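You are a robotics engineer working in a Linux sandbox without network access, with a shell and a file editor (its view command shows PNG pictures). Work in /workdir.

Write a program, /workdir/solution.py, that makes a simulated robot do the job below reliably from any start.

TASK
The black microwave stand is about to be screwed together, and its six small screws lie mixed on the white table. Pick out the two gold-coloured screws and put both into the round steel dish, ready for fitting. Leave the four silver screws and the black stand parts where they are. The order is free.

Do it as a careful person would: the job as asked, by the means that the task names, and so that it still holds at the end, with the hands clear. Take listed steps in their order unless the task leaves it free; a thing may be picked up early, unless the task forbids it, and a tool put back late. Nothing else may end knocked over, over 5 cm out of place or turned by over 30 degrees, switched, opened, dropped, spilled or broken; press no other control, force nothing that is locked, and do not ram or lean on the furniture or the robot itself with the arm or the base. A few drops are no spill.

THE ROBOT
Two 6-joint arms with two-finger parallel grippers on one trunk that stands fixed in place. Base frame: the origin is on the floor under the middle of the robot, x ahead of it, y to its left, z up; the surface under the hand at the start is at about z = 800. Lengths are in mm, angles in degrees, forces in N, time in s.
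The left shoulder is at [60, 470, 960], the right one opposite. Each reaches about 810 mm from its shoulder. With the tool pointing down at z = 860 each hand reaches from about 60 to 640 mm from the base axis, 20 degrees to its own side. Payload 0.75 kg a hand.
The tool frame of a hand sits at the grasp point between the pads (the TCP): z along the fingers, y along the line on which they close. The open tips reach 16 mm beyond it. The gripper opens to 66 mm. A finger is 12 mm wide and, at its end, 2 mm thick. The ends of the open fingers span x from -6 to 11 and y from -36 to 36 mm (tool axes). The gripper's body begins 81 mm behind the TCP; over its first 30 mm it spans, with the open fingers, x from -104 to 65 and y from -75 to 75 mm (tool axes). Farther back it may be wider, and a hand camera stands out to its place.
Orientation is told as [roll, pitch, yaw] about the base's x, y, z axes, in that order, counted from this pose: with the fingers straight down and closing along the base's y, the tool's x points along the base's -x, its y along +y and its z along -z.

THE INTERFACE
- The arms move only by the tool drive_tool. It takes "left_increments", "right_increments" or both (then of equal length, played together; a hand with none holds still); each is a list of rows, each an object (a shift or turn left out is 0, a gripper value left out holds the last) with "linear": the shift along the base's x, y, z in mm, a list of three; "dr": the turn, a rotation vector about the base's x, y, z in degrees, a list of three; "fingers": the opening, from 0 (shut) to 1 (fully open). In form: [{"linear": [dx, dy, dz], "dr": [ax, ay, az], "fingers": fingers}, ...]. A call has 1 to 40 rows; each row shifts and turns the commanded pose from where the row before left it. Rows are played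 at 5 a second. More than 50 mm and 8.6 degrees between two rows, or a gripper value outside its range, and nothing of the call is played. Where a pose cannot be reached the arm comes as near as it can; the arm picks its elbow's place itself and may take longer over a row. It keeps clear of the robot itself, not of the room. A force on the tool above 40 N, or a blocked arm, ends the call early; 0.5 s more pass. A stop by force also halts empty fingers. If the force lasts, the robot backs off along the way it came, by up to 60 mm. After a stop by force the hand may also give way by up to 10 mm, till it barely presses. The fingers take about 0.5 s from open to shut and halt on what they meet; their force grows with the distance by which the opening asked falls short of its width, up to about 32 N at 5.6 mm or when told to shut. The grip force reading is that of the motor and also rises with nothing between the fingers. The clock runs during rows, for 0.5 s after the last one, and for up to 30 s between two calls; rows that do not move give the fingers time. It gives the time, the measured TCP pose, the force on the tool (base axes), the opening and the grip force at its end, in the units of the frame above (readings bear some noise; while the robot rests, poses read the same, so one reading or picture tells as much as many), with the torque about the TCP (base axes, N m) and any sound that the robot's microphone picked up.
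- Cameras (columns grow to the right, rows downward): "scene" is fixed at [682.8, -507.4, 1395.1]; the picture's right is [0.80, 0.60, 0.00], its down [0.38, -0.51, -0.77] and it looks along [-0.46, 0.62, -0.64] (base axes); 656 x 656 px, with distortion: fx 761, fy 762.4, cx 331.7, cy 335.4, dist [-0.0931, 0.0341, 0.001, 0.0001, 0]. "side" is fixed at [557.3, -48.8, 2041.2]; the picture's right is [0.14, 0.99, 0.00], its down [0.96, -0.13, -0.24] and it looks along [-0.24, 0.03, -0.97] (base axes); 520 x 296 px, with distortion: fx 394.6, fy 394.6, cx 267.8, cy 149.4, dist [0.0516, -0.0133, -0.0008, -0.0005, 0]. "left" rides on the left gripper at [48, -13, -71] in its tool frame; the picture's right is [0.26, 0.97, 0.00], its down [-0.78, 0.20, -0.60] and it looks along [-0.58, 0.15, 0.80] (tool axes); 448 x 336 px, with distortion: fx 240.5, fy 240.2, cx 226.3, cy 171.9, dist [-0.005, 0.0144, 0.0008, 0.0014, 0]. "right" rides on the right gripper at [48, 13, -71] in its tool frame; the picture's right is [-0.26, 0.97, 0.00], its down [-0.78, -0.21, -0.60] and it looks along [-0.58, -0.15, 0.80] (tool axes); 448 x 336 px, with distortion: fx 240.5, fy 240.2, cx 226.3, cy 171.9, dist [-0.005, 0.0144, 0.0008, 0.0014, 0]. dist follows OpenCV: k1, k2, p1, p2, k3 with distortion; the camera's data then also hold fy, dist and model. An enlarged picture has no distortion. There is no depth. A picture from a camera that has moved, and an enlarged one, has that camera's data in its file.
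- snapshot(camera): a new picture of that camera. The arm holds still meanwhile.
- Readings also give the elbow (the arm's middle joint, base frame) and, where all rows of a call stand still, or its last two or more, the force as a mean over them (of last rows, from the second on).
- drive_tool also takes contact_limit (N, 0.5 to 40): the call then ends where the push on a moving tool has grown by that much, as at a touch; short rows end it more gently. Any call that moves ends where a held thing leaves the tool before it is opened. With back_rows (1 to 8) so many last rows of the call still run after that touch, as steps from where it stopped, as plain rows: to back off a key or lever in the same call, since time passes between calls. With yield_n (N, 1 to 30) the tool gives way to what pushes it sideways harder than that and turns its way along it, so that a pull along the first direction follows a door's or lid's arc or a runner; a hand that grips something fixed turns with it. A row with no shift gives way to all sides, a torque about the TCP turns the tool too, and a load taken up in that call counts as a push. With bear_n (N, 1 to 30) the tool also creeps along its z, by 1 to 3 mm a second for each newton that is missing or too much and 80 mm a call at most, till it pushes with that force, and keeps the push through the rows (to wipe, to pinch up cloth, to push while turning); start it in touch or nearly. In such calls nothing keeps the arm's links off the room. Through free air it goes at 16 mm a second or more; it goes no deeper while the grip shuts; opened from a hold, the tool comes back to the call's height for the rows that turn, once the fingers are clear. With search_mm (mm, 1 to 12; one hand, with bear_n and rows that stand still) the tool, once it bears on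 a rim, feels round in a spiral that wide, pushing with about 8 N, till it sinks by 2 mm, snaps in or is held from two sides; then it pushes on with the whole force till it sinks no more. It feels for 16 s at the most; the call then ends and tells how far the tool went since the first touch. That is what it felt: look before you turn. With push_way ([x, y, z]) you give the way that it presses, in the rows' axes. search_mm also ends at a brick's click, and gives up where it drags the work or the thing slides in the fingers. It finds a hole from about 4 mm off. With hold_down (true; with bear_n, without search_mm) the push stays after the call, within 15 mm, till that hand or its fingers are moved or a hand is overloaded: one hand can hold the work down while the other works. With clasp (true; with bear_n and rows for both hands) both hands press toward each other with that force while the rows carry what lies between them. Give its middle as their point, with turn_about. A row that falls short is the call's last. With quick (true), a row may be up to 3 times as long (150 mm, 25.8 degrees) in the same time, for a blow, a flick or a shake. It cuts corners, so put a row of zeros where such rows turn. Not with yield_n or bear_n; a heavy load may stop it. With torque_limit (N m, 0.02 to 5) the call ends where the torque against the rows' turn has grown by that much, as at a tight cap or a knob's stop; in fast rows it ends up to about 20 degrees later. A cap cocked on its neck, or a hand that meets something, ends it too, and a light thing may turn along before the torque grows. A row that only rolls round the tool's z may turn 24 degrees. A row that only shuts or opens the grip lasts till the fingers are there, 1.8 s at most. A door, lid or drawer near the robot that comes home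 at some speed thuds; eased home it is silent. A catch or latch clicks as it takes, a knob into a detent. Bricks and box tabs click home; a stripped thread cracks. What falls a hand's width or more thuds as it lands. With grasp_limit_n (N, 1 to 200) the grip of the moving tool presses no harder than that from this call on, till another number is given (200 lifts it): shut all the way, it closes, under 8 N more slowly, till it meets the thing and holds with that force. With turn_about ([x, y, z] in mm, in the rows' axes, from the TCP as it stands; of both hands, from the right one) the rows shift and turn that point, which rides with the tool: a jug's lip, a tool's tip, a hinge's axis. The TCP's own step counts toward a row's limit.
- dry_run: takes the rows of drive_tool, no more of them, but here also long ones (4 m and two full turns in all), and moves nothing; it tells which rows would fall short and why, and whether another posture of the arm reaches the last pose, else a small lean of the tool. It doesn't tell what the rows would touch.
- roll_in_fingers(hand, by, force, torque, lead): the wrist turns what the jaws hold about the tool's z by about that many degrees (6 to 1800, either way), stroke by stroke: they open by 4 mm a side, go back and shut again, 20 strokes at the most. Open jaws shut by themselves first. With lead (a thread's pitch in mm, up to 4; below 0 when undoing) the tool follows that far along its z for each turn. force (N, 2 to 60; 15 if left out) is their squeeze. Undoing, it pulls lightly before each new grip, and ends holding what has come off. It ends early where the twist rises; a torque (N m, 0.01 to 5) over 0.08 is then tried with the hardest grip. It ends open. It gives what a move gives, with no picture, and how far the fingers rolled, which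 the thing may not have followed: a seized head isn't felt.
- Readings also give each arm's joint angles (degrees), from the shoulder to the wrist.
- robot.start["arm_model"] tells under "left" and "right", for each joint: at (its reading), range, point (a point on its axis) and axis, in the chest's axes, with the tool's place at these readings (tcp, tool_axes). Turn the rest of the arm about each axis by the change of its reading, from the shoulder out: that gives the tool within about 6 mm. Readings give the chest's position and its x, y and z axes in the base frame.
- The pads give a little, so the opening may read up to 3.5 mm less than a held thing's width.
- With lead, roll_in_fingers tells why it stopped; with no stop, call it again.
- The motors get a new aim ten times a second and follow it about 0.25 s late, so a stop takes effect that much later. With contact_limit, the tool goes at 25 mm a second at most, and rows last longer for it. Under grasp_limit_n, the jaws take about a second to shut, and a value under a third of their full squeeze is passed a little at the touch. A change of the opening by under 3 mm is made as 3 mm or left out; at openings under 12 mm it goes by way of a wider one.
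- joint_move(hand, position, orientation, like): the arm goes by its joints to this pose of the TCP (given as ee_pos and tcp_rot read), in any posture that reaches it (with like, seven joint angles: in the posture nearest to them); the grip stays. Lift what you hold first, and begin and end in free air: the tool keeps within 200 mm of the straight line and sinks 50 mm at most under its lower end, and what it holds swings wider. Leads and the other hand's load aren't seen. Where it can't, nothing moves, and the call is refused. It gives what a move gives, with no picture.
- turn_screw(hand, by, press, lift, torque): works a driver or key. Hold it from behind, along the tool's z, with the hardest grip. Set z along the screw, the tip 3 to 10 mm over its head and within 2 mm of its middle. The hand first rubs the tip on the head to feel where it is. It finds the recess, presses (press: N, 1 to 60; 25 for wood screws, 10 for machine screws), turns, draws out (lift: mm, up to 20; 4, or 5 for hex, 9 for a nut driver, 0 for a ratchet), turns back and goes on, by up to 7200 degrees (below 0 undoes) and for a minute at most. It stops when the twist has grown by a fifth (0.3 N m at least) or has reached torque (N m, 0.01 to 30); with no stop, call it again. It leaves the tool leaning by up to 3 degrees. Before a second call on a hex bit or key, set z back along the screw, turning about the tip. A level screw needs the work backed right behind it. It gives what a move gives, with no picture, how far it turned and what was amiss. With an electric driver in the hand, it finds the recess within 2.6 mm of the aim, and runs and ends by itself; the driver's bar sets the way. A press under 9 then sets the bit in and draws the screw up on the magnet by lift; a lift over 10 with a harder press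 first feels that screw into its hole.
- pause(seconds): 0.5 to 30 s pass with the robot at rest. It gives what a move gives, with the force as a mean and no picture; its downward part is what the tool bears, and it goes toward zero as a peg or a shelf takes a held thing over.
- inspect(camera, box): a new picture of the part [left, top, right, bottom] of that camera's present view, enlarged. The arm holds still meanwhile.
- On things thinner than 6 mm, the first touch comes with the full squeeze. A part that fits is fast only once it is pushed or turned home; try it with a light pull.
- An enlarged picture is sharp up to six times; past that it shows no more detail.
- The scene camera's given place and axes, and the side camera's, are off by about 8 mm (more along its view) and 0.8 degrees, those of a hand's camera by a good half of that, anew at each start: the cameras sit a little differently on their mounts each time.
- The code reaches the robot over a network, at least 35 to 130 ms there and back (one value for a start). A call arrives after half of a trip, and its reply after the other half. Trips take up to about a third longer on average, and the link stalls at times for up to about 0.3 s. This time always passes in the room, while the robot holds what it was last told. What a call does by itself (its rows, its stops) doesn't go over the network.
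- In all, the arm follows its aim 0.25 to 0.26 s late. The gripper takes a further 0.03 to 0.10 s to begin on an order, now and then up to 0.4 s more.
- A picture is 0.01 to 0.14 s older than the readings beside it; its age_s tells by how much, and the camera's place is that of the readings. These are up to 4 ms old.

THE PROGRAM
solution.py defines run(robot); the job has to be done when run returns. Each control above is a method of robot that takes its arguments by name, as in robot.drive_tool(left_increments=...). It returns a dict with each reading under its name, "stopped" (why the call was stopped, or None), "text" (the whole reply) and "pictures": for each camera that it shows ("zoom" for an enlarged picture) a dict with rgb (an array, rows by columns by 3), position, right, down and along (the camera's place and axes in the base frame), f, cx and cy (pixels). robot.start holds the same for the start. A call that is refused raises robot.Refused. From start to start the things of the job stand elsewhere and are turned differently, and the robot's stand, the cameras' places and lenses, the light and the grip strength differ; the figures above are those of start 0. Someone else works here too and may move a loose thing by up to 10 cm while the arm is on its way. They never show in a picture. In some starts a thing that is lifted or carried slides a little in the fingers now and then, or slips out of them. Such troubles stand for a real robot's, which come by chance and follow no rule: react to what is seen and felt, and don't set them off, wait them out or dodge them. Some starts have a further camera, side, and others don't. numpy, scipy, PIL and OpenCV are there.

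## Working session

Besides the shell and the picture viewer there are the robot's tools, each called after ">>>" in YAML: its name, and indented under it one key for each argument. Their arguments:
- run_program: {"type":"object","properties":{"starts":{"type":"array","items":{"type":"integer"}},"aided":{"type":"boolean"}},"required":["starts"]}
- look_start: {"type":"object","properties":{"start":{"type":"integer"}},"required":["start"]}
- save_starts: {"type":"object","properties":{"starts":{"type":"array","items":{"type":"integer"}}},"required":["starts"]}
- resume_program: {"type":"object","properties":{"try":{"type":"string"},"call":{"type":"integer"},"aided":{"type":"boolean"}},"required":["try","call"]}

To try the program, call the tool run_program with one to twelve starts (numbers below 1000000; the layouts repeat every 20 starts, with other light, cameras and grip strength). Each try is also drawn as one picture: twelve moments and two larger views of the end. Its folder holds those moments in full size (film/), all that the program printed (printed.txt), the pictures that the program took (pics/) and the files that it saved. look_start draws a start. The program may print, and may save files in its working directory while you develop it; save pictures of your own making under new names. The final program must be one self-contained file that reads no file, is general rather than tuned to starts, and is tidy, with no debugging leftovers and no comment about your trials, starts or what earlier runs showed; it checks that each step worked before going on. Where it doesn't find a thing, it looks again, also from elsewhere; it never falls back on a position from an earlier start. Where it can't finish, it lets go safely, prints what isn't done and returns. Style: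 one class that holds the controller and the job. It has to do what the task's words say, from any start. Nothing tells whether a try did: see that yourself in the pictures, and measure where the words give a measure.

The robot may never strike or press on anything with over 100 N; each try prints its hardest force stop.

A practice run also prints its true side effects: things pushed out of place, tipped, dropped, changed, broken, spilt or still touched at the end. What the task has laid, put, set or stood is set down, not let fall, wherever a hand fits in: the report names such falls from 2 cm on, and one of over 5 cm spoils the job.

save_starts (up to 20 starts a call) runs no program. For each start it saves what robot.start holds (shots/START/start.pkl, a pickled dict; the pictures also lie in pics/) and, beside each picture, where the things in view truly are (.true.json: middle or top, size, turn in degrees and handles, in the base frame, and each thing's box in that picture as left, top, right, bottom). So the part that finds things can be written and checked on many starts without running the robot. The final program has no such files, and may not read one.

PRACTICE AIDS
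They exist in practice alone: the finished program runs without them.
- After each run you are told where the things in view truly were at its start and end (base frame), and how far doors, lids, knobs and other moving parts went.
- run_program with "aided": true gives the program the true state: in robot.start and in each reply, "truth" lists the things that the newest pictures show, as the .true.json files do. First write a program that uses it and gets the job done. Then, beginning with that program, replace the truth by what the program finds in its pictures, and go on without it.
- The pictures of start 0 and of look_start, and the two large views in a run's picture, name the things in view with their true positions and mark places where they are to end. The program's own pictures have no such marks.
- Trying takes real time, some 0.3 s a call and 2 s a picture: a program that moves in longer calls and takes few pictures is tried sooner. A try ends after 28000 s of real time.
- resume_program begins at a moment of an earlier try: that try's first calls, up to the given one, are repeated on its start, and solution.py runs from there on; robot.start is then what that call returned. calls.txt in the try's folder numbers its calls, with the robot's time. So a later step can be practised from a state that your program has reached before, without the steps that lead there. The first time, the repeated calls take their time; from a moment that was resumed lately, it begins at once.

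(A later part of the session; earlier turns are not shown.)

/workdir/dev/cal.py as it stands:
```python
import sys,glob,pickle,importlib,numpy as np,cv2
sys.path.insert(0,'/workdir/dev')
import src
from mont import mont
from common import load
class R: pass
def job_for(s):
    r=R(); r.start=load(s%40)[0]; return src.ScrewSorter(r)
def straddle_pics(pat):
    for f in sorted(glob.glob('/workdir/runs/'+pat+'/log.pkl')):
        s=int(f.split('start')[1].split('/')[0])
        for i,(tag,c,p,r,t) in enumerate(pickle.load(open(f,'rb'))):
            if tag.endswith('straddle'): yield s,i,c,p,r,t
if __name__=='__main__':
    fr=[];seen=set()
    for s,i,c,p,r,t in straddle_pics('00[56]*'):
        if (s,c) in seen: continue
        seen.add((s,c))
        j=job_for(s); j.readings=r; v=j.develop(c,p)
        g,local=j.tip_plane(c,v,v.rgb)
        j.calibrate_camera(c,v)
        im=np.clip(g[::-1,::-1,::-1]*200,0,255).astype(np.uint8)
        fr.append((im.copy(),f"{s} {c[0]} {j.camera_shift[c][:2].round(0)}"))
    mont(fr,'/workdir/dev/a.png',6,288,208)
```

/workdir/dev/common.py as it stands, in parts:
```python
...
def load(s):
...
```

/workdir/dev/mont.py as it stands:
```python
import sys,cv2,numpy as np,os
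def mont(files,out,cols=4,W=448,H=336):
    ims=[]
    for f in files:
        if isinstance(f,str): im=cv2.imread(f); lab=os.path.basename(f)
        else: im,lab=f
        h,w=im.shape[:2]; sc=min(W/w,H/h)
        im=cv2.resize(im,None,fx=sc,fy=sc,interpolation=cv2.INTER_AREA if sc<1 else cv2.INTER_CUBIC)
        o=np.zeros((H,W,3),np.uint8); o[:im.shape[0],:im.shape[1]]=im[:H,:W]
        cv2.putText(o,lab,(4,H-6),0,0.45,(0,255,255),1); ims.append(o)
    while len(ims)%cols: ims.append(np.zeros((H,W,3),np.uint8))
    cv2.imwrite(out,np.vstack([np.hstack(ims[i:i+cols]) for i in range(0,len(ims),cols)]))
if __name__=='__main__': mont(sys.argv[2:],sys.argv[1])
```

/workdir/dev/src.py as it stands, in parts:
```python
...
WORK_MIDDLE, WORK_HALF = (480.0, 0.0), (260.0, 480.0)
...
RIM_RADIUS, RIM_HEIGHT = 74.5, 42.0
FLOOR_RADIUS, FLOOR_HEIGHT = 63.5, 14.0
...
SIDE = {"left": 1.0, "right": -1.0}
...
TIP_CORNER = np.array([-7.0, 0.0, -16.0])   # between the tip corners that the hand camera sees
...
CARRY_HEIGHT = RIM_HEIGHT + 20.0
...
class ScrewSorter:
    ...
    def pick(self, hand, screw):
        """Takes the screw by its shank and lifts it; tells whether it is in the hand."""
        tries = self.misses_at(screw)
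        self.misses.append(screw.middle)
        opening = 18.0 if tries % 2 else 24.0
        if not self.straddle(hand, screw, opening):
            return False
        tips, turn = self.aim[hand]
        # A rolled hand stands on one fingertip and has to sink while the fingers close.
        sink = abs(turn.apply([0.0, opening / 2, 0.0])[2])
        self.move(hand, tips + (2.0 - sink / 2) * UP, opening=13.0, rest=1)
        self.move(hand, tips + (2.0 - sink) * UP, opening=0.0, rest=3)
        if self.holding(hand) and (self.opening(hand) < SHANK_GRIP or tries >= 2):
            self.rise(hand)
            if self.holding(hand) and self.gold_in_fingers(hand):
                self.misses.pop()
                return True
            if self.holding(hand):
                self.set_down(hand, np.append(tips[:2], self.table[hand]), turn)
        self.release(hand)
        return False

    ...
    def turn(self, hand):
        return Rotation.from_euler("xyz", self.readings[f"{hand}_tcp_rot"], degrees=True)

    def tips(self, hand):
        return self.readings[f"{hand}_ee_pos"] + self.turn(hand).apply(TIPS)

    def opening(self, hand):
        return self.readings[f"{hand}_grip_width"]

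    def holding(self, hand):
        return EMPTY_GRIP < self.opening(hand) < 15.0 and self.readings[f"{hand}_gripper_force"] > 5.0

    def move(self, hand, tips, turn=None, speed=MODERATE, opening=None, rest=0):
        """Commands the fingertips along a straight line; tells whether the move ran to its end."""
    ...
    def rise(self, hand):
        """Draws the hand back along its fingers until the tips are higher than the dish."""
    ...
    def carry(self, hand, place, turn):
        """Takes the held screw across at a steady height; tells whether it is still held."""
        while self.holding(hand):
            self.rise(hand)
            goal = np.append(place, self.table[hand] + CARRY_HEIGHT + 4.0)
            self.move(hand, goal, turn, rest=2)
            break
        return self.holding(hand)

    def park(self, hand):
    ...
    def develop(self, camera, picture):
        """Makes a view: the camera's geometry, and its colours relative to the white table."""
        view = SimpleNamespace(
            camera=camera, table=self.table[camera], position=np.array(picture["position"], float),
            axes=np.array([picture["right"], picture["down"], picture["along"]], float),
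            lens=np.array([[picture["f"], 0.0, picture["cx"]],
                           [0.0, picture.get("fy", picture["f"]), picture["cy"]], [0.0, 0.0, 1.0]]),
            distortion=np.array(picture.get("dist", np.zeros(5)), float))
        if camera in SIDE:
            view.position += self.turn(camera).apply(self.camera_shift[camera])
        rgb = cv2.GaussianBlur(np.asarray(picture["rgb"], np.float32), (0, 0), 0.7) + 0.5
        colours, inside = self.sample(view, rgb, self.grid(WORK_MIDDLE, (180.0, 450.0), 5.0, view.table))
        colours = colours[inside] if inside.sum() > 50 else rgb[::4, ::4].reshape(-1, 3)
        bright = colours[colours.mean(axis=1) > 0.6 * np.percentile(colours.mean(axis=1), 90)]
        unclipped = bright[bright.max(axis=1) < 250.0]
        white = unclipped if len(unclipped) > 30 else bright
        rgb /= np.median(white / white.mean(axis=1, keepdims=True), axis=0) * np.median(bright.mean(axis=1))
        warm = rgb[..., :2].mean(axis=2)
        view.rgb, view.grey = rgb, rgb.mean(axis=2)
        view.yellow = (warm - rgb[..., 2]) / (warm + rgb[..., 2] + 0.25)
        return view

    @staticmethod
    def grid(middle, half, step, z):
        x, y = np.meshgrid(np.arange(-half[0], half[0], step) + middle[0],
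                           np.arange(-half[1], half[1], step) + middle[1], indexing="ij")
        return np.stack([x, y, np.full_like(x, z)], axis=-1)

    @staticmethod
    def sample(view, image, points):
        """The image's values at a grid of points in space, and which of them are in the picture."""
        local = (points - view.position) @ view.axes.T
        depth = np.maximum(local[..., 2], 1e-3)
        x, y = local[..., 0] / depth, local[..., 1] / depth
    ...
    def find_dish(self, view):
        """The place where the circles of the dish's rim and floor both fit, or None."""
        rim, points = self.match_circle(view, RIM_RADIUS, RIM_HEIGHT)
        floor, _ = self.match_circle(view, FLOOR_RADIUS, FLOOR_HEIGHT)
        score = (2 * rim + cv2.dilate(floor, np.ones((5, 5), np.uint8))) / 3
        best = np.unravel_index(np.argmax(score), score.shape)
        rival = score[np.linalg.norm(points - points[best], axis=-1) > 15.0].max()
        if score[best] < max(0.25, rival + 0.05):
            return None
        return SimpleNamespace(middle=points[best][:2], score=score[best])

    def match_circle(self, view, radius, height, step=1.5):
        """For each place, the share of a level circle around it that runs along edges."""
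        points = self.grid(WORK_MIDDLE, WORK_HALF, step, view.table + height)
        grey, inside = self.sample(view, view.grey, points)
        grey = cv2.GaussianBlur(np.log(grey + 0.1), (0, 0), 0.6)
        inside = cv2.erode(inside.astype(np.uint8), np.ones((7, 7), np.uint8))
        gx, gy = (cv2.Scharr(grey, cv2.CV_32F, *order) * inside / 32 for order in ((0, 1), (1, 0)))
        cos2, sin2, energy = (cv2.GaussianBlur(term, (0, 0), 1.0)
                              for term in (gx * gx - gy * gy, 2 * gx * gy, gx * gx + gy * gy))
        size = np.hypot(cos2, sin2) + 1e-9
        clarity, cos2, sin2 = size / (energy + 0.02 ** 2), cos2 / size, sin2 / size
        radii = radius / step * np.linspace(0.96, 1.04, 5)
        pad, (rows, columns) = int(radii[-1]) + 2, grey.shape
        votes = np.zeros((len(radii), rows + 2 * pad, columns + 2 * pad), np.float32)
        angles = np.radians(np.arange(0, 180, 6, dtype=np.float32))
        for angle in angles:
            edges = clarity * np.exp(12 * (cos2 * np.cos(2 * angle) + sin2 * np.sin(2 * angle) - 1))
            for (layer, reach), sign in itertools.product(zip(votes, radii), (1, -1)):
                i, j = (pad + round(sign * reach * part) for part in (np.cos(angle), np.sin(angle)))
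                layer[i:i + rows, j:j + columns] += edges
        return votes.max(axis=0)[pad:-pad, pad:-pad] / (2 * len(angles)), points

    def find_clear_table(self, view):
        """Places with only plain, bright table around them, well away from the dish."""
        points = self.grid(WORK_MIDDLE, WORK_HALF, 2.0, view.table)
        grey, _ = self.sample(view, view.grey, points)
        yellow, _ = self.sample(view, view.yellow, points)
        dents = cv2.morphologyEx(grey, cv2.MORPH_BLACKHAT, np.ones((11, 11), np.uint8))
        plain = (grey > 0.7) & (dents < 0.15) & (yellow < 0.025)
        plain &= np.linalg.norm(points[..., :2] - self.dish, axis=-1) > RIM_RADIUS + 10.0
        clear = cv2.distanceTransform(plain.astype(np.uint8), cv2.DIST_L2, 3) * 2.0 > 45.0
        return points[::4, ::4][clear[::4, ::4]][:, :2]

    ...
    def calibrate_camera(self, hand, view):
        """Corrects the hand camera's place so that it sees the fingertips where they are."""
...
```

View /workdir/dev/a.png

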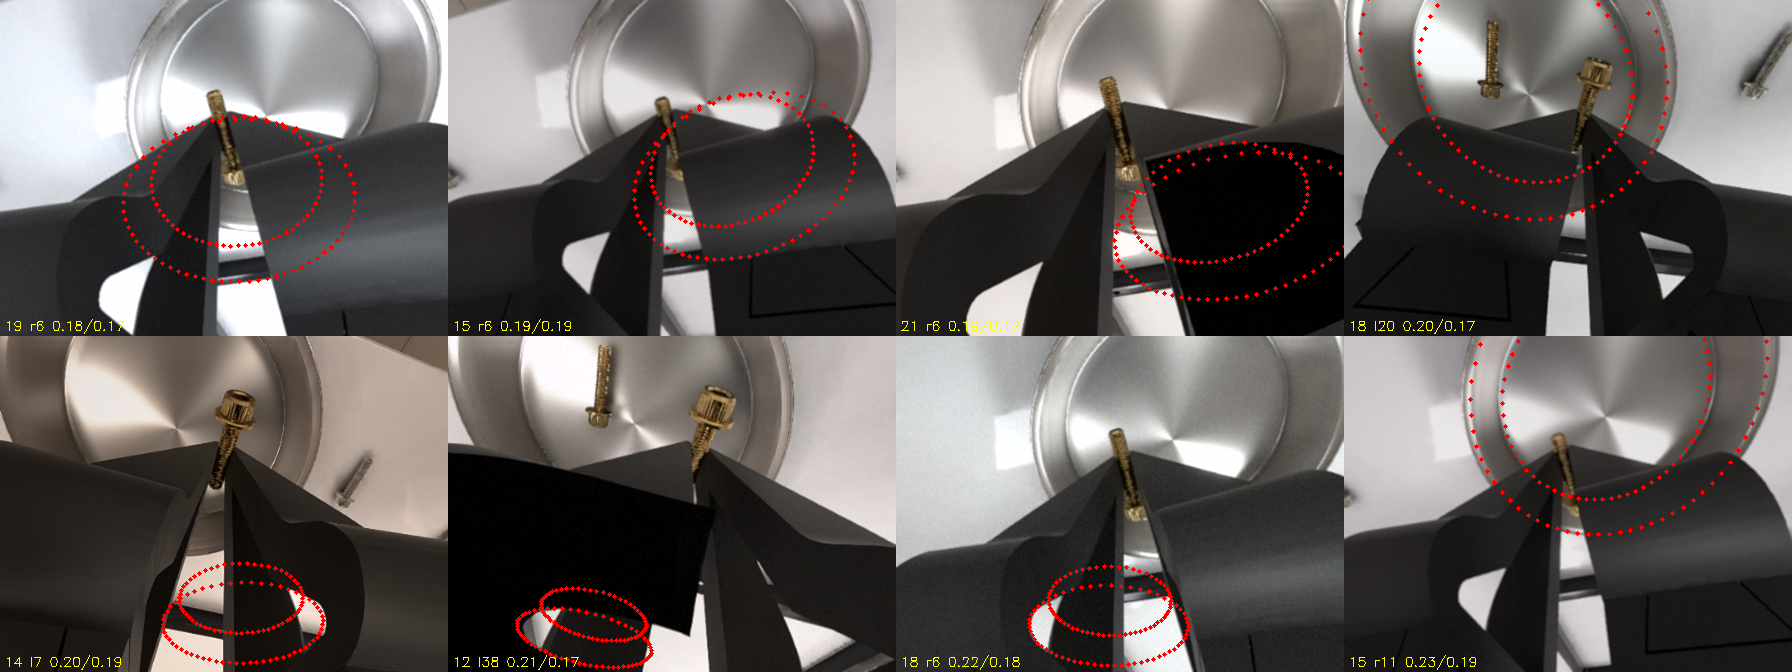

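```bash
cd /workdir && python3 - <<'E'
s=open('dev/src.py').read()
s=s.replace('''        view.yellow = (warm - rgb[..., 2]) / (warm + rgb[..., 2] + 0.25)
        return view
''','''        view.yellow = (warm - rgb[..., 2]) / (warm + rgb[..., 2] + 0.25)
        view.hidden = self.finger_mask(view) if camera in SIDE else np.zeros_like(view.grey)
        return view

    def finger_mask(self, view):
        """Marks the part of a hand camera's picture that the fingers may cover."""
        to_hand = self.turn(view.camera).inv()
        camera = to_hand.apply(view.position - self.readings[f"{view.camera}_ee_pos"])
        v, u = np.indices(view.grey.shape)
        rays = np.dstack([u, v, np.ones_like(u)]) @ np.linalg.inv(view.lens).T @ to_hand.apply(view.axes)
        crossing = camera + rays * (TIP_CORNER[2] - camera[2]) / np.minimum(rays[..., 2:], -1e-3)
        return ((crossing[..., 0] > TIP_CORNER[0] - 2.0)
                & (np.abs(crossing[..., 1]) > self.opening(view.camera) / 2 - 4.0)).astype(np.float32)
''')
a=s.index('    def match_circle(');b=s.index('    def find_clear_table')
s=s[:a]+'''    def match_circle(self, view, radius, height, step=1.5):
        """For each place, how well the visible part of a level circle around it follows edges."""
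        points = self.grid(WORK_MIDDLE, WORK_HALF, step, view.table + height)
        grey, inside = self.sample(view, view.grey, points)
        grey = cv2.GaussianBlur(np.log(grey + 0.1), (0, 0), 0.6)
        visible = inside & (self.sample(view, view.hidden, points)[0] < 0.5)
        visible = cv2.erode(visible.astype(np.float32), np.ones((7, 7), np.uint8))
        gx, gy = (cv2.Scharr(grey, cv2.CV_32F, *order) * visible / 32 for order in ((0, 1), (1, 0)))
        cos2, sin2, energy = (cv2.GaussianBlur(term, (0, 0), 1.0)
                              for term in (gx * gx - gy * gy, 2 * gx * gy, gx * gx + gy * gy))
        size = np.hypot(cos2, sin2) + 1e-9
        clarity, cos2, sin2 = size / (energy + 0.02 ** 2), cos2 / size, sin2 / size
        # One layer of votes for each of five sizes, and a last one that counts what is visible.
        radii = radius / step * np.array([0.96, 0.98, 1.0, 1.02, 1.04, 1.0])
        pad, (rows, columns) = int(radii.max()) + 2, grey.shape
        votes = np.zeros((len(radii), rows + 2 * pad, columns + 2 * pad), np.float32)
        angles = np.radians(np.arange(0, 180, 6, dtype=np.float32))
        for angle in angles:
            edges = clarity * np.exp(12 * (cos2 * np.cos(2 * angle) + sin2 * np.sin(2 * angle) - 1))
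            for layer, reach, ballot in zip(votes, radii, [edges] * 5 + [visible]):
                for sign in (1, -1):
                    i, j = (pad + round(sign * reach * part) for part in (np.cos(angle), np.sin(angle)))
                    layer[i:i + rows, j:j + columns] += ballot
        shares = votes[:, pad:-pad, pad:-pad] / (2 * len(angles))
        return shares[:-1].max(axis=0) / np.sqrt(np.maximum(shares[-1], 0.25)), points

'''+s[b:]
open('dev/src.py','w').write(s)
E
cat > dev/dish2.py <<'E'
from cal import *
from src import *
import collections, multiprocessing as mp
cv2.setNumThreads(1)
def ev(j,v,d):
    rim, points = j.match_circle(v, RIM_RADIUS, RIM_HEIGHT)
    floor, _ = j.match_circle(v, FLOOR_RADIUS, FLOOR_HEIGHT)
    score = (2 * rim + cv2.dilate(floor, np.ones((5, 5), np.uint8))) / 3
    near=np.linalg.norm(points[...,:2]-d[:2],axis=-1)<45
    best = np.unravel_index(np.argmax(score*near), score.shape)
    far=np.linalg.norm(points - points[best], axis=-1) > 15.0
    return score[best],score[far].max(),np.linalg.norm(points[best][:2]-d[:2])
def one(f):
    out=[]
    if isinstance(f,int):
        d,th=load(f); j=job_for(f); D=[x['centre'] for x in th if 'dish' in x['name']][0]
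        for c,p in d['pictures'].items(): out.append((('start-'+(c if c not in SIDE else 'hand')),f,0)+ev(j,j.develop(c,p),D))
        return out
    s=int(f.split('start')[1].split('/')[0]); j=job_for(s)
    for i,(tag,c,p,r,t) in enumerate(pickle.load(open(f,'rb'))):
        if c not in SIDE: continue
        j.readings=r; v=j.develop(c,p); tag=tag.split('/')[-1]
        if tag=='straddle': j.calibrate_camera(c,v)
        D=[x['centre'] for x in t if 'dish' in x['name']]
        if D: d=D[0]
        if tag=='straddle' and j.tips(c)[2]<880: continue
        out.append((tag+('-low' if j.tips(c)[2]<880 else ''),s,i)+ev(j,v,d))
    return out
if __name__=='__main__':
    res=sum(mp.Pool(4).map(one,sorted(glob.glob('/workdir/runs/'+sys.argv[1]+'/log.pkl'))+list(range(40))),[])
    g=collections.defaultdict(list)
    for r in res: g[r[0]].append(r[1:])
    for k,a in g.items():
        a=np.array(a); print(k,len(a),'true',np.percentile(a[:,2],[0,10,50,100]).round(2),'rival',np.percentile(a[:,3],[50,90,100]).round(2),'margin',np.percentile(a[:,2]-a[:,3],[0,10,50]).round(2),'err of accepted',np.percentile(np.r_[0,a[(a[:,2]>0.28)&(a[:,2]>a[:,3]+.05),4]],[50,90,100]).round())
E
cd dev && nproc && time python3 dish2.py '00[56]*'
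```

```text
2
look_into_dish 59 true [0.51 0.54 0.59 0.69] rival [0.27 0.32 0.36] margin [0.21 0.26 0.32] err of accepted [ 7. 11. 17.]
straddle 36 true [0.02 0.06 0.14 0.27] rival [0.14 0.18 0.22] margin [-0.09 -0.07 -0.01] err of accepted [0. 0. 0.]
gold_in_fingers-low 28 true [0.   0.01 0.06 0.2 ] rival [0.08 0.12 0.15] margin [-0.1  -0.07 -0.02] err of accepted [0. 0. 0.]
deliver-low 30 true [0.15 0.19 0.25 0.35] rival [0.17 0.2  0.23] margin [0.01 0.03 0.09] err of accepted [ 4.  9. 12.]
deliver 17 true [0.2  0.28 0.36 0.44] rival [0.21 0.25 0.26] margin [0.01 0.1  0.13] err of accepted [ 6. 10. 17.]
 32 true [0.   0.02 0.2  0.35] rival [0.19 0.24 0.28] margin [-0.19 -0.11  0.02] err of accepted [15. 17. 17.]
start-scene 40 true [0.46 0.59 0.65 0.77] rival [0.37 0.42 0.44] margin [0.11 0.2  0.29] err of accepted [12. 20. 33.]
start-hand 80 true [0.   0.29 0.45 0.64] rival [0.28 0.35 0.4 ] margin [0.   0.05 0.17] err of accepted [13. 25. 44.]
start-side 40 true [0.28 0.38 0.48 0.58] rival [0.3  0.34 0.4 ] margin [0.04 0.12 0.19] err of accepted [ 7. 13. 19.]
real	0m32.916s
user	0m58.092s
sys	0m5.935s
```

```bash
cd /workdir/dev && cat > dish3.py <<'E'
from cal import *
from src import *
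fr=[]
for run,k in (('006_start19',6),('006_start15',6),('006_start14',7),('006_start12',38)):
    s=int(run.split('start')[1]); j=job_for(s)
    for i,(tag,c,p,r,t) in enumerate(pickle.load(open(f'/workdir/runs/{run}/log.pkl','rb'))[:k+1]):
        if c not in SIDE: continue
        j.readings=r; v=j.develop(c,p)
        if tag.endswith('straddle'): j.calibrate_camera(c,v)
    d=[x['centre'] for x in t if 'dish' in x['name']][0]
    im=p['rgb'][:,:,::-1].copy(); im[...,2]=np.where(v.hidden>0,160,im[...,2]); fr.append((im,run))
    for R_,H in ((RIM_RADIUS,RIM_HEIGHT),(FLOOR_RADIUS,FLOOR_HEIGHT)):
        g=j.sample(v,v.grey,j.grid(d,(110,110),0.5,800+H))[0]; g=cv2.cvtColor(np.clip(g*180,0,255).astype(np.uint8),8); cv2.circle(g,(220,220),int(2*R_),(0,0,255),1); fr.append((g,str(H)))
mont(fr,'/workdir/dev/a.png',6,330,330)
E
python3 dish3.py
```

```text
(no output)
```

View /workdir/dev/a.png

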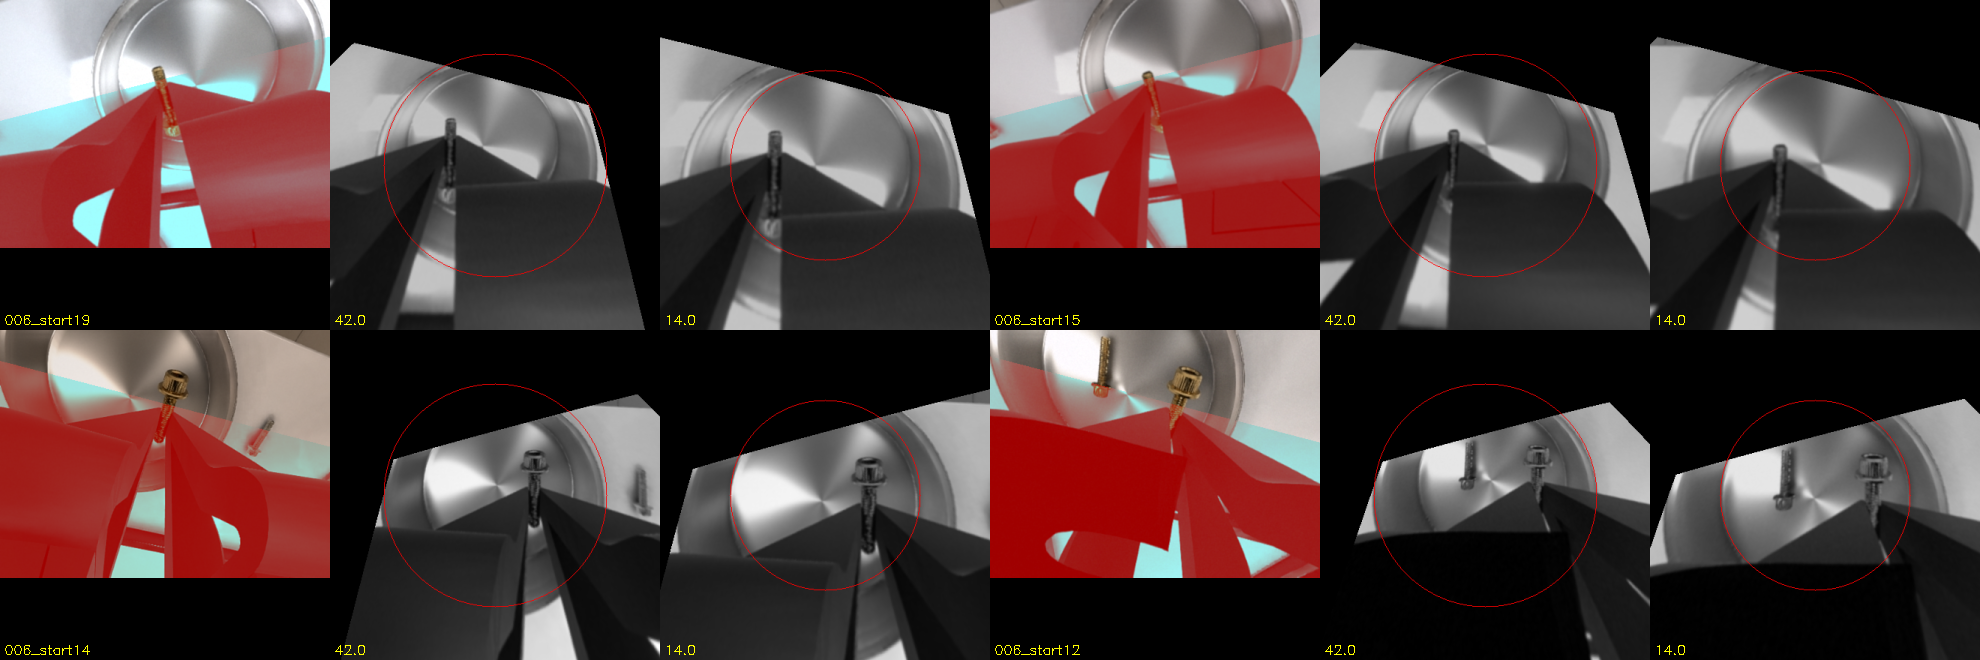

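```bash
cd /workdir && python3 - <<'E'
s=open('dev/src.py').read()
s=s.replace('''        return ((crossing[..., 0] > TIP_CORNER[0] - 2.0)
                & (np.abs(crossing[..., 1]) > self.opening(view.camera) / 2 - 4.0)).astype(np.float32)
''','''        outward = np.abs(crossing[..., 1]) - self.opening(view.camera) / 2
        behind = crossing[..., 0] > TIP_CORNER[0] - 4.0 + 0.15 * outward
        return (behind & (outward > -12.0) & (view.grey < 0.5)).astype(np.float32)
''')
open('dev/src.py','w').write(s)
E
cd dev; time python3 dish2.py '00[56]*'
```

```text
look_into_dish 59 true [0.48 0.53 0.58 0.66] rival [0.25 0.3  0.34] margin [0.21 0.26 0.32] err of accepted [ 7. 13. 19.]
straddle 36 true [0.09 0.1  0.21 0.35] rival [0.17 0.22 0.25] margin [-0.06 -0.03  0.03] err of accepted [ 9. 20. 21.]
gold_in_fingers-low 28 true [0.02 0.06 0.13 0.3 ] rival [0.14 0.19 0.21] margin [-0.14 -0.11  0.01] err of accepted [11. 19. 22.]
deliver-low 30 true [0.23 0.27 0.35 0.42] rival [0.21 0.27 0.28] margin [0.05 0.08 0.14] err of accepted [ 5. 10. 16.]
deliver 17 true [0.23 0.34 0.42 0.48] rival [0.23 0.27 0.29] margin [0.02 0.1  0.18] err of accepted [ 7. 11. 17.]
 32 true [0.   0.02 0.23 0.4 ] rival [0.21 0.28 0.35] margin [-0.19 -0.11  0.01] err of accepted [15. 29. 37.]
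start-scene 40 true [0.46 0.59 0.65 0.77] rival [0.37 0.42 0.44] margin [0.11 0.2  0.29] err of accepted [12. 20. 33.]
start-hand 80 true [0.   0.33 0.48 0.69] rival [0.3  0.35 0.39] margin [-0.02  0.03  0.19] err of accepted [12. 26. 39.]
start-side 40 true [0.28 0.38 0.48 0.58] rival [0.3  0.34 0.4 ] margin [0.04 0.12 0.19] err of accepted [ 7. 13. 19.]
real	0m31.784s
user	0m56.513s
sys	0m5.300s
```

```bash
cd /workdir && python3 - <<'E'
s=open('dev/src.py').read()
s=s.replace('''        if score[best] < max(0.25, rival + 0.05):
            return None
        return SimpleNamespace(middle=points[best][:2], score=score[best])
''','''        middle = points[best][:2]
        # Less evidence is needed to confirm the dish where it was than to find it elsewhere.
        confirmed = self.dish is not None and np.linalg.norm(middle - self.dish) < 25.0
        if score[best] < (max(0.22, rival + 0.03) if confirmed else max(0.3, rival + 0.07)):
            return None
        return SimpleNamespace(middle=middle, score=score[best])
''')
s=s.replace('''        while self.holding(hand):
            self.rise(hand)
            goal = np.append(place, self.table[hand] + CARRY_HEIGHT + 4.0)
            self.move(hand, goal, turn, rest=2)
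            break
        return self.holding(hand)
''','''        self.rise(hand)
        if self.holding(hand):
            self.move(hand, np.append(place, self.table[hand] + CARRY_HEIGHT - 3.0), turn, rest=2)
        return self.holding(hand)
''')
open('dev/src.py','w').write(s)
E
cat dev/src.py dev/wrap.py > solution.py
```

```text
(no output)
```

>>> run_program:
  starts: [100,101,102,103,104,105,106,107,108,109,110,111]

```text
start 100: the program ran to its end; ended at 84 s after 79 calls; force stops 0; side effects: none; picture: runs/007_start100/film.png
truly, at the start (base frame, mm): screw middle [440.0, -200.0, 805.0], turned 90.0 degrees; steel parts dish middle [374.0, -73.0, 821.0], turned -65.0 degrees; screw middle [465.0, 119.0, 805.0], turned -116.0 degrees; screw middle [360.0, 80.0, 805.0], turned 90.0 degrees; screw middle [380.0, 180.0, 805.0], turned 90.0 degrees; screw middle [370.0, -260.0, 805.0], turned 90.0 degrees; screw middle [500.0, -280.0, 805.0], turned 90.0 degrees; leg frame middle [740.0, 24.0, 809.0], turned 90.0 degrees
truly, at the end (base frame, mm): screw middle [358.0, -94.0, 819.0], turned 94.0 degrees; steel parts dish middle [373.0, -70.0, 821.0], turned -65.0 degrees; screw middle [367.0, -56.0, 819.0], turned -107.0 degrees; screw middle [370.0, -260.0, 805.0], turned 90.0 degrees; screw middle [380.0, 180.0, 805.0], turned 90.0 degrees; screw middle [500.0, -280.0, 805.0], turned 90.0 degrees; screw middle [360.0, 80.0, 805.0], turned 90.0 degrees; steel tray middle [544.0, 515.0, 811.0], turned 90.0 degrees
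in dish 2 misses 0 pics 22 stops []

start 101: the program ran to its end; ended at 91 s after 83 calls; force stops 0; side effects: none; picture: runs/007_start101/film.png
truly, at the start (base frame, mm): screw middle [490.0, -150.0, 805.0], turned 90.0 degrees; steel parts dish middle [432.0, -15.0, 821.0], turned -92.0 degrees; screw middle [515.0, 169.0, 805.0], turned -116.0 degrees; screw middle [420.0, -210.0, 805.0], turned 90.0 degrees; screw middle [410.0, 130.0, 805.0], turned 90.0 degrees; screw middle [430.0, 230.0, 805.0], turned 90.0 degrees; screw middle [550.0, -230.0, 805.0], turned 90.0 degrees
truly, at the end (base frame, mm): screw middle [424.0, -46.0, 819.0], turned 99.0 degrees; steel parts dish middle [431.0, -15.0, 821.0], turned -93.0 degrees; screw middle [413.0, 13.0, 819.0], turned -86.0 degrees; screw middle [420.0, -210.0, 805.0], turned 90.0 degrees; screw middle [430.0, 230.0, 805.0], turned 90.0 degrees; screw middle [410.0, 130.0, 805.0], turned 90.0 degrees; screw middle [550.0, -230.0, 805.0], turned 90.0 degrees; steel tray middle [594.0, 565.0, 811.0], turned 90.0 degrees
in dish 2 misses 0 pics 22 stops []

start 102: the program ran to its end; ended at 84 s after 77 calls; force stops 0; side effects: none; picture: runs/007_start102/film.png
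truly, at the start (base frame, mm): screw middle [440.0, -150.0, 805.0], turned 90.0 degrees; steel parts dish middle [372.0, -11.0, 821.0], turned 79.0 degrees; screw middle [465.0, 169.0, 805.0], turned -116.0 degrees; screw middle [360.0, 130.0, 805.0], turned 90.0 degrees; screw middle [370.0, -210.0, 805.0], turned 90.0 degrees; screw middle [380.0, 230.0, 805.0], turned 90.0 degrees; screw middle [500.0, -230.0, 805.0], turned 90.0 degrees; leg frame middle [740.0, 74.0, 809.0], turned 90.0 degrees
truly, at the end (base frame, mm): screw middle [361.0, -36.0, 819.0], turned 91.0 degrees; steel parts dish middle [372.0, -11.0, 821.0], turned 78.0 degrees; screw middle [351.0, 16.0, 819.0], turned -89.0 degrees; screw middle [380.0, 230.0, 805.0], turned 90.0 degrees; screw middle [370.0, -210.0, 805.0], turned 90.0 degrees; screw middle [360.0, 130.0, 805.0], turned 90.0 degrees; screw middle [500.0, -230.0, 805.0], turned 90.0 degrees; steel tray middle [544.0, 565.0, 811.0], turned 90.0 degrees; spoilt card middle [670.0, -450.0, 801.0], its own corners [[694.0, -520.0, 800.0], [720.0, -396.0, 800.0], [646.0, -380.0, 800.0], [620.0, -504.0, 801.0]], 100% lying open
in dish 2 misses 0 pics 20 stops []

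start 103: the program ran to its end; ended at 77 s after 74 calls; force stops 0; side effects: none; picture: runs/007_start103/film.png
truly, at the start (base frame, mm): screw middle [440.0, -100.0, 805.0], turned 90.0 degrees; steel parts dish middle [439.0, 19.0, 821.0], turned -10.0 degrees; screw middle [465.0, 219.0, 805.0], turned -116.0 degrees; screw middle [370.0, -160.0, 805.0], turned 90.0 degrees; screw middle [500.0, -180.0, 805.0], turned 90.0 degrees; screw middle [360.0, 180.0, 805.0], turned 90.0 degrees; screw middle [380.0, 280.0, 805.0], turned 90.0 degrees
truly, at the end (base frame, mm): screw middle [420.0, 14.0, 819.0], turned -62.0 degrees; steel parts dish middle [439.0, 19.0, 821.0], turned -9.0 degrees; screw middle [455.0, 33.0, 819.0], turned -86.0 degrees; screw middle [380.0, 280.0, 805.0], turned 90.0 degrees; screw middle [360.0, 180.0, 805.0], turned 90.0 degrees; screw middle [370.0, -160.0, 805.0], turned 90.0 degrees; screw middle [500.0, -180.0, 805.0], turned 90.0 degrees; spoilt card middle [670.0, -400.0, 801.0], its own corners [[694.0, -470.0, 800.0], [720.0, -346.0, 800.0], [646.0, -330.0, 800.0], [620.0, -454.0, 801.0]], 100% lying open
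in dish 2 misses 0 pics 20 stops []

start 104: the program ran to its end; ended at 87 s after 75 calls; force stops 0; side effects: none; picture: runs/007_start104/film.png
truly, at the start (base frame, mm): screw middle [440.0, -150.0, 805.0], turned 90.0 degrees; steel parts dish middle [403.0, -44.0, 821.0], turned -7.0 degrees; screw middle [465.0, 169.0, 805.0], turned -116.0 degrees; screw middle [370.0, -210.0, 805.0], turned 90.0 degrees; screw middle [500.0, -230.0, 805.0], turned 90.0 degrees; screw middle [360.0, 130.0, 805.0], turned 90.0 degrees; screw middle [380.0, 230.0, 805.0], turned 90.0 degrees; spoilt card middle [670.0, -450.0, 801.0], its own corners [[694.0, -520.0, 800.0], [720.0, -396.0, 800.0], [646.0, -380.0, 800.0], [620.0, -504.0, 801.0]], 100% lying open
truly, at the end (base frame, mm): screw middle [383.0, -68.0, 819.0], turned 90.0 degrees; steel parts dish middle [402.0, -41.0, 821.0], turned -8.0 degrees; screw middle [389.0, -21.0, 819.0], turned -87.0 degrees; screw middle [380.0, 230.0, 805.0], turned 90.0 degrees; screw middle [370.0, -210.0, 805.0], turned 90.0 degrees; screw middle [360.0, 130.0, 805.0], turned 90.0 degrees; screw middle [500.0, -230.0, 805.0], turned 90.0 degrees; steel tray middle [544.0, 565.0, 811.0], turned 90.0 degrees; spoilt card middle [670.0, -450.0, 801.0], its own corners [[694.0, -520.0, 800.0], [720.0, -396.0, 800.0], [646.0, -380.0, 800.0], [620.0, -504.0, 801.0]], 100% lying open
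in dish 2 misses 0 pics 21 stops []

start 105: the program ran to its end; ended at 91 s after 79 calls; force stops 0; side effects: none; picture: runs/007_start105/film.png
truly, at the start (base frame, mm): screw middle [440.0, -149.0, 805.0], turned 90.0 degrees; steel parts dish middle [398.0, -21.0, 821.0], turned -157.0 degrees; screw middle [465.0, 169.0, 805.0], turned -116.0 degrees; screw middle [370.0, -209.0, 805.0], turned 90.0 degrees; screw middle [360.0, 131.0, 805.0], turned 90.0 degrees; screw middle [380.0, 231.0, 805.0], turned 90.0 degrees; screw middle [500.0, -229.0, 805.0], turned 90.0 degrees
truly, at the end (base frame, mm): screw middle [392.0, -43.0, 819.0], turned 96.0 degrees; steel parts dish middle [397.0, -17.0, 821.0], turned -158.0 degrees; screw middle [385.0, 8.0, 819.0], turned -92.0 degrees; screw middle [380.0, 231.0, 805.0], turned 90.0 degrees; screw middle [370.0, -209.0, 805.0], turned 90.0 degrees; screw middle [360.0, 131.0, 805.0], turned 90.0 degrees; screw middle [500.0, -229.0, 805.0], turned 90.0 degrees; steel tray middle [544.0, 565.0, 811.0], turned 90.0 degrees; spoilt card middle [670.0, -450.0, 801.0], its own corners [[694.0, -520.0, 800.0], [721.0, -396.0, 800.0], [646.0, -380.0, 800.0], [620.0, -504.0, 801.0]], 100% lying open
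in dish 2 misses 0 pics 22 stops []

start 106: the program ran to its end; ended at 88 s after 80 calls; force stops 0; side effects: none; picture: runs/007_start106/film.png
truly, at the start (base frame, mm): screw middle [440.0, -200.0, 805.0], turned 90.0 degrees; steel parts dish middle [424.0, -76.0, 821.0], turned -155.0 degrees; screw middle [465.0, 119.0, 805.0], turned -116.0 degrees; screw middle [360.0, 80.0, 805.0], turned 90.0 degrees; screw middle [380.0, 180.0, 805.0], turned 90.0 degrees; screw middle [370.0, -260.0, 805.0], turned 90.0 degrees; screw middle [500.0, -280.0, 805.0], turned 90.0 degrees
truly, at the end (base frame, mm): screw middle [413.0, -100.0, 819.0], turned 125.0 degrees; steel parts dish middle [422.0, -72.0, 821.0], turned -153.0 degrees; screw middle [408.0, -46.0, 819.0], turned -74.0 degrees; screw middle [370.0, -260.0, 805.0], turned 90.0 degrees; screw middle [380.0, 180.0, 805.0], turned 90.0 degrees; screw middle [500.0, -280.0, 805.0], turned 90.0 degrees; screw middle [360.0, 80.0, 805.0], turned 90.0 degrees; steel tray middle [544.0, 515.0, 811.0], turned 90.0 degrees
in dish 2 misses 0 pics 21 stops []

start 107: the program ran to its end; ended at 82 s after 75 calls; force stops 0; side effects: none; picture: runs/007_start107/film.png
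truly, at the start (base frame, mm): screw middle [440.0, -200.0, 805.0], turned 90.0 degrees; steel parts dish middle [369.0, -59.0, 821.0], turned -76.0 degrees; screw middle [465.0, 119.0, 805.0], turned -116.0 degrees; screw middle [360.0, 80.0, 805.0], turned 90.0 degrees; screw middle [380.0, 180.0, 805.0], turned 90.0 degrees; screw middle [370.0, -260.0, 805.0], turned 90.0 degrees; screw middle [500.0, -280.0, 805.0], turned 90.0 degrees
truly, at the end (base frame, mm): screw middle [358.0, -84.0, 819.0], turned 96.0 degrees; steel parts dish middle [368.0, -55.0, 821.0], turned -77.0 degrees; screw middle [356.0, -36.0, 819.0], turned -92.0 degrees; screw middle [370.0, -260.0, 805.0], turned 90.0 degrees; screw middle [380.0, 180.0, 805.0], turned 90.0 degrees; screw middle [500.0, -280.0, 805.0], turned 90.0 degrees; screw middle [360.0, 80.0, 805.0], turned 90.0 degrees; steel tray middle [544.0, 515.0, 811.0], turned 90.0 degrees
in dish 2 misses 0 pics 21 stops []

start 108: the program ran to its end; ended at 82 s after 75 calls; force stops 0; side effects: none; picture: runs/007_start108/film.png
truly, at the start (base frame, mm): screw middle [440.0, -150.0, 805.0], turned 90.0 degrees; steel parts dish middle [385.0, -31.0, 821.0], turned -68.0 degrees; screw middle [465.0, 169.0, 805.0], turned -116.0 degrees; screw middle [360.0, 130.0, 805.0], turned 90.0 degrees; screw middle [370.0, -210.0, 805.0], turned 90.0 degrees; screw middle [380.0, 230.0, 805.0], turned 90.0 degrees; screw middle [500.0, -230.0, 805.0], turned 90.0 degrees
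truly, at the end (base frame, mm): screw middle [377.0, -63.0, 819.0], turned -178.0 degrees; steel parts dish middle [385.0, -31.0, 821.0], turned -68.0 degrees; screw middle [367.0, -9.0, 819.0], turned -87.0 degrees; screw middle [380.0, 230.0, 805.0], turned 90.0 degrees; screw middle [370.0, -210.0, 805.0], turned 90.0 degrees; screw middle [360.0, 130.0, 805.0], turned 90.0 degrees; screw middle [500.0, -230.0, 805.0], turned 90.0 degrees; steel tray middle [544.0, 565.0, 811.0], turned 90.0 degrees; spoilt card middle [670.0, -450.0, 801.0], its own corners [[694.0, -520.0, 800.0], [720.0, -396.0, 800.0], [646.0, -380.0, 800.0], [620.0, -504.0, 801.0]], 100% lying open
in dish 2 misses 0 pics 20 stops []

start 109: the program ran to its end; ended at 81 s after 73 calls; force stops 0; side effects: none; picture: runs/007_start109/film.png
truly, at the start (base frame, mm): screw middle [440.0, -199.0, 805.0], turned 90.0 degrees; steel parts dish middle [415.0, -85.0, 821.0], turned 174.0 degrees; screw middle [465.0, 119.0, 805.0], turned -116.0 degrees; screw middle [360.0, 81.0, 805.0], turned 90.0 degrees; screw middle [380.0, 181.0, 805.0], turned 90.0 degrees; screw middle [370.0, -259.0, 805.0], turned 90.0 degrees; screw middle [500.0, -279.0, 805.0], turned 90.0 degrees
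truly, at the end (base frame, mm): screw middle [393.0, -107.0, 819.0], turned 96.0 degrees; steel parts dish middle [414.0, -81.0, 821.0], turned 172.0 degrees; screw middle [392.0, -62.0, 819.0], turned -92.0 degrees; screw middle [370.0, -259.0, 805.0], turned 90.0 degrees; screw middle [380.0, 181.0, 805.0], turned 90.0 degrees; screw middle [500.0, -279.0, 805.0], turned 90.0 degrees; screw middle [360.0, 81.0, 805.0], turned 90.0 degrees; steel tray middle [544.0, 515.0, 811.0], turned 90.0 degrees
in dish 2 misses 0 pics 20 stops []

start 110: the program ran to its end; ended at 85 s after 81 calls; force stops 0; side effects: none; picture: runs/007_start110/film.png
truly, at the start (base frame, mm): screw middle [440.0, -100.0, 805.0], turned 90.0 degrees; steel parts dish middle [410.0, 40.0, 821.0], turned 115.0 degrees; screw middle [465.0, 219.0, 805.0], turned -116.0 degrees; screw middle [370.0, -160.0, 805.0], turned 90.0 degrees; screw middle [360.0, 180.0, 805.0], turned 90.0 degrees; screw middle [380.0, 280.0, 805.0], turned 90.0 degrees; screw middle [500.0, -180.0, 805.0], turned 90.0 degrees
truly, at the end (base frame, mm): screw middle [399.0, 16.0, 819.0], turned 98.0 degrees; steel parts dish middle [409.0, 38.0, 821.0], turned 115.0 degrees; screw middle [393.0, 69.0, 819.0], turned 71.0 degrees; screw middle [380.0, 280.0, 805.0], turned 90.0 degrees; screw middle [360.0, 180.0, 805.0], turned 90.0 degrees; screw middle [370.0, -160.0, 805.0], turned 90.0 degrees; screw middle [500.0, -180.0, 805.0], turned 90.0 degrees; spoilt card middle [670.0, -400.0, 801.0], its own corners [[694.0, -470.0, 800.0], [720.0, -346.0, 800.0], [646.0, -330.0, 800.0], [620.0, -454.0, 801.0]], 100% lying open
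in dish 2 misses 0 pics 21 stops []

start 111: the program ran to its end; ended at 86 s after 77 calls; force stops 0; side effects: none; picture: runs/007_start111/film.png
truly, at the start (base frame, mm): screw middle [490.0, -100.0, 805.0], turned 90.0 degrees; steel parts dish middle [429.0, 33.0, 821.0], turned -158.0 degrees; screw middle [515.0, 219.0, 805.0], turned -116.0 degrees; screw middle [420.0, -160.0, 805.0], turned 90.0 degrees; screw middle [410.0, 180.0, 805.0], turned 90.0 degrees; screw middle [430.0, 280.0, 805.0], turned 90.0 degrees; screw middle [550.0, -180.0, 805.0], turned 90.0 degrees
truly, at the end (base frame, mm): screw middle [421.0, 10.0, 819.0], turned 92.0 degrees; steel parts dish middle [429.0, 33.0, 821.0], turned -158.0 degrees; screw middle [420.0, 71.0, 819.0], turned 58.0 degrees; screw middle [430.0, 280.0, 805.0], turned 90.0 degrees; screw middle [410.0, 180.0, 805.0], turned 90.0 degrees; screw middle [420.0, -160.0, 805.0], turned 90.0 degrees; screw middle [550.0, -180.0, 805.0], turned 90.0 degrees
in dish 2 misses 0 pics 21 stops []
```

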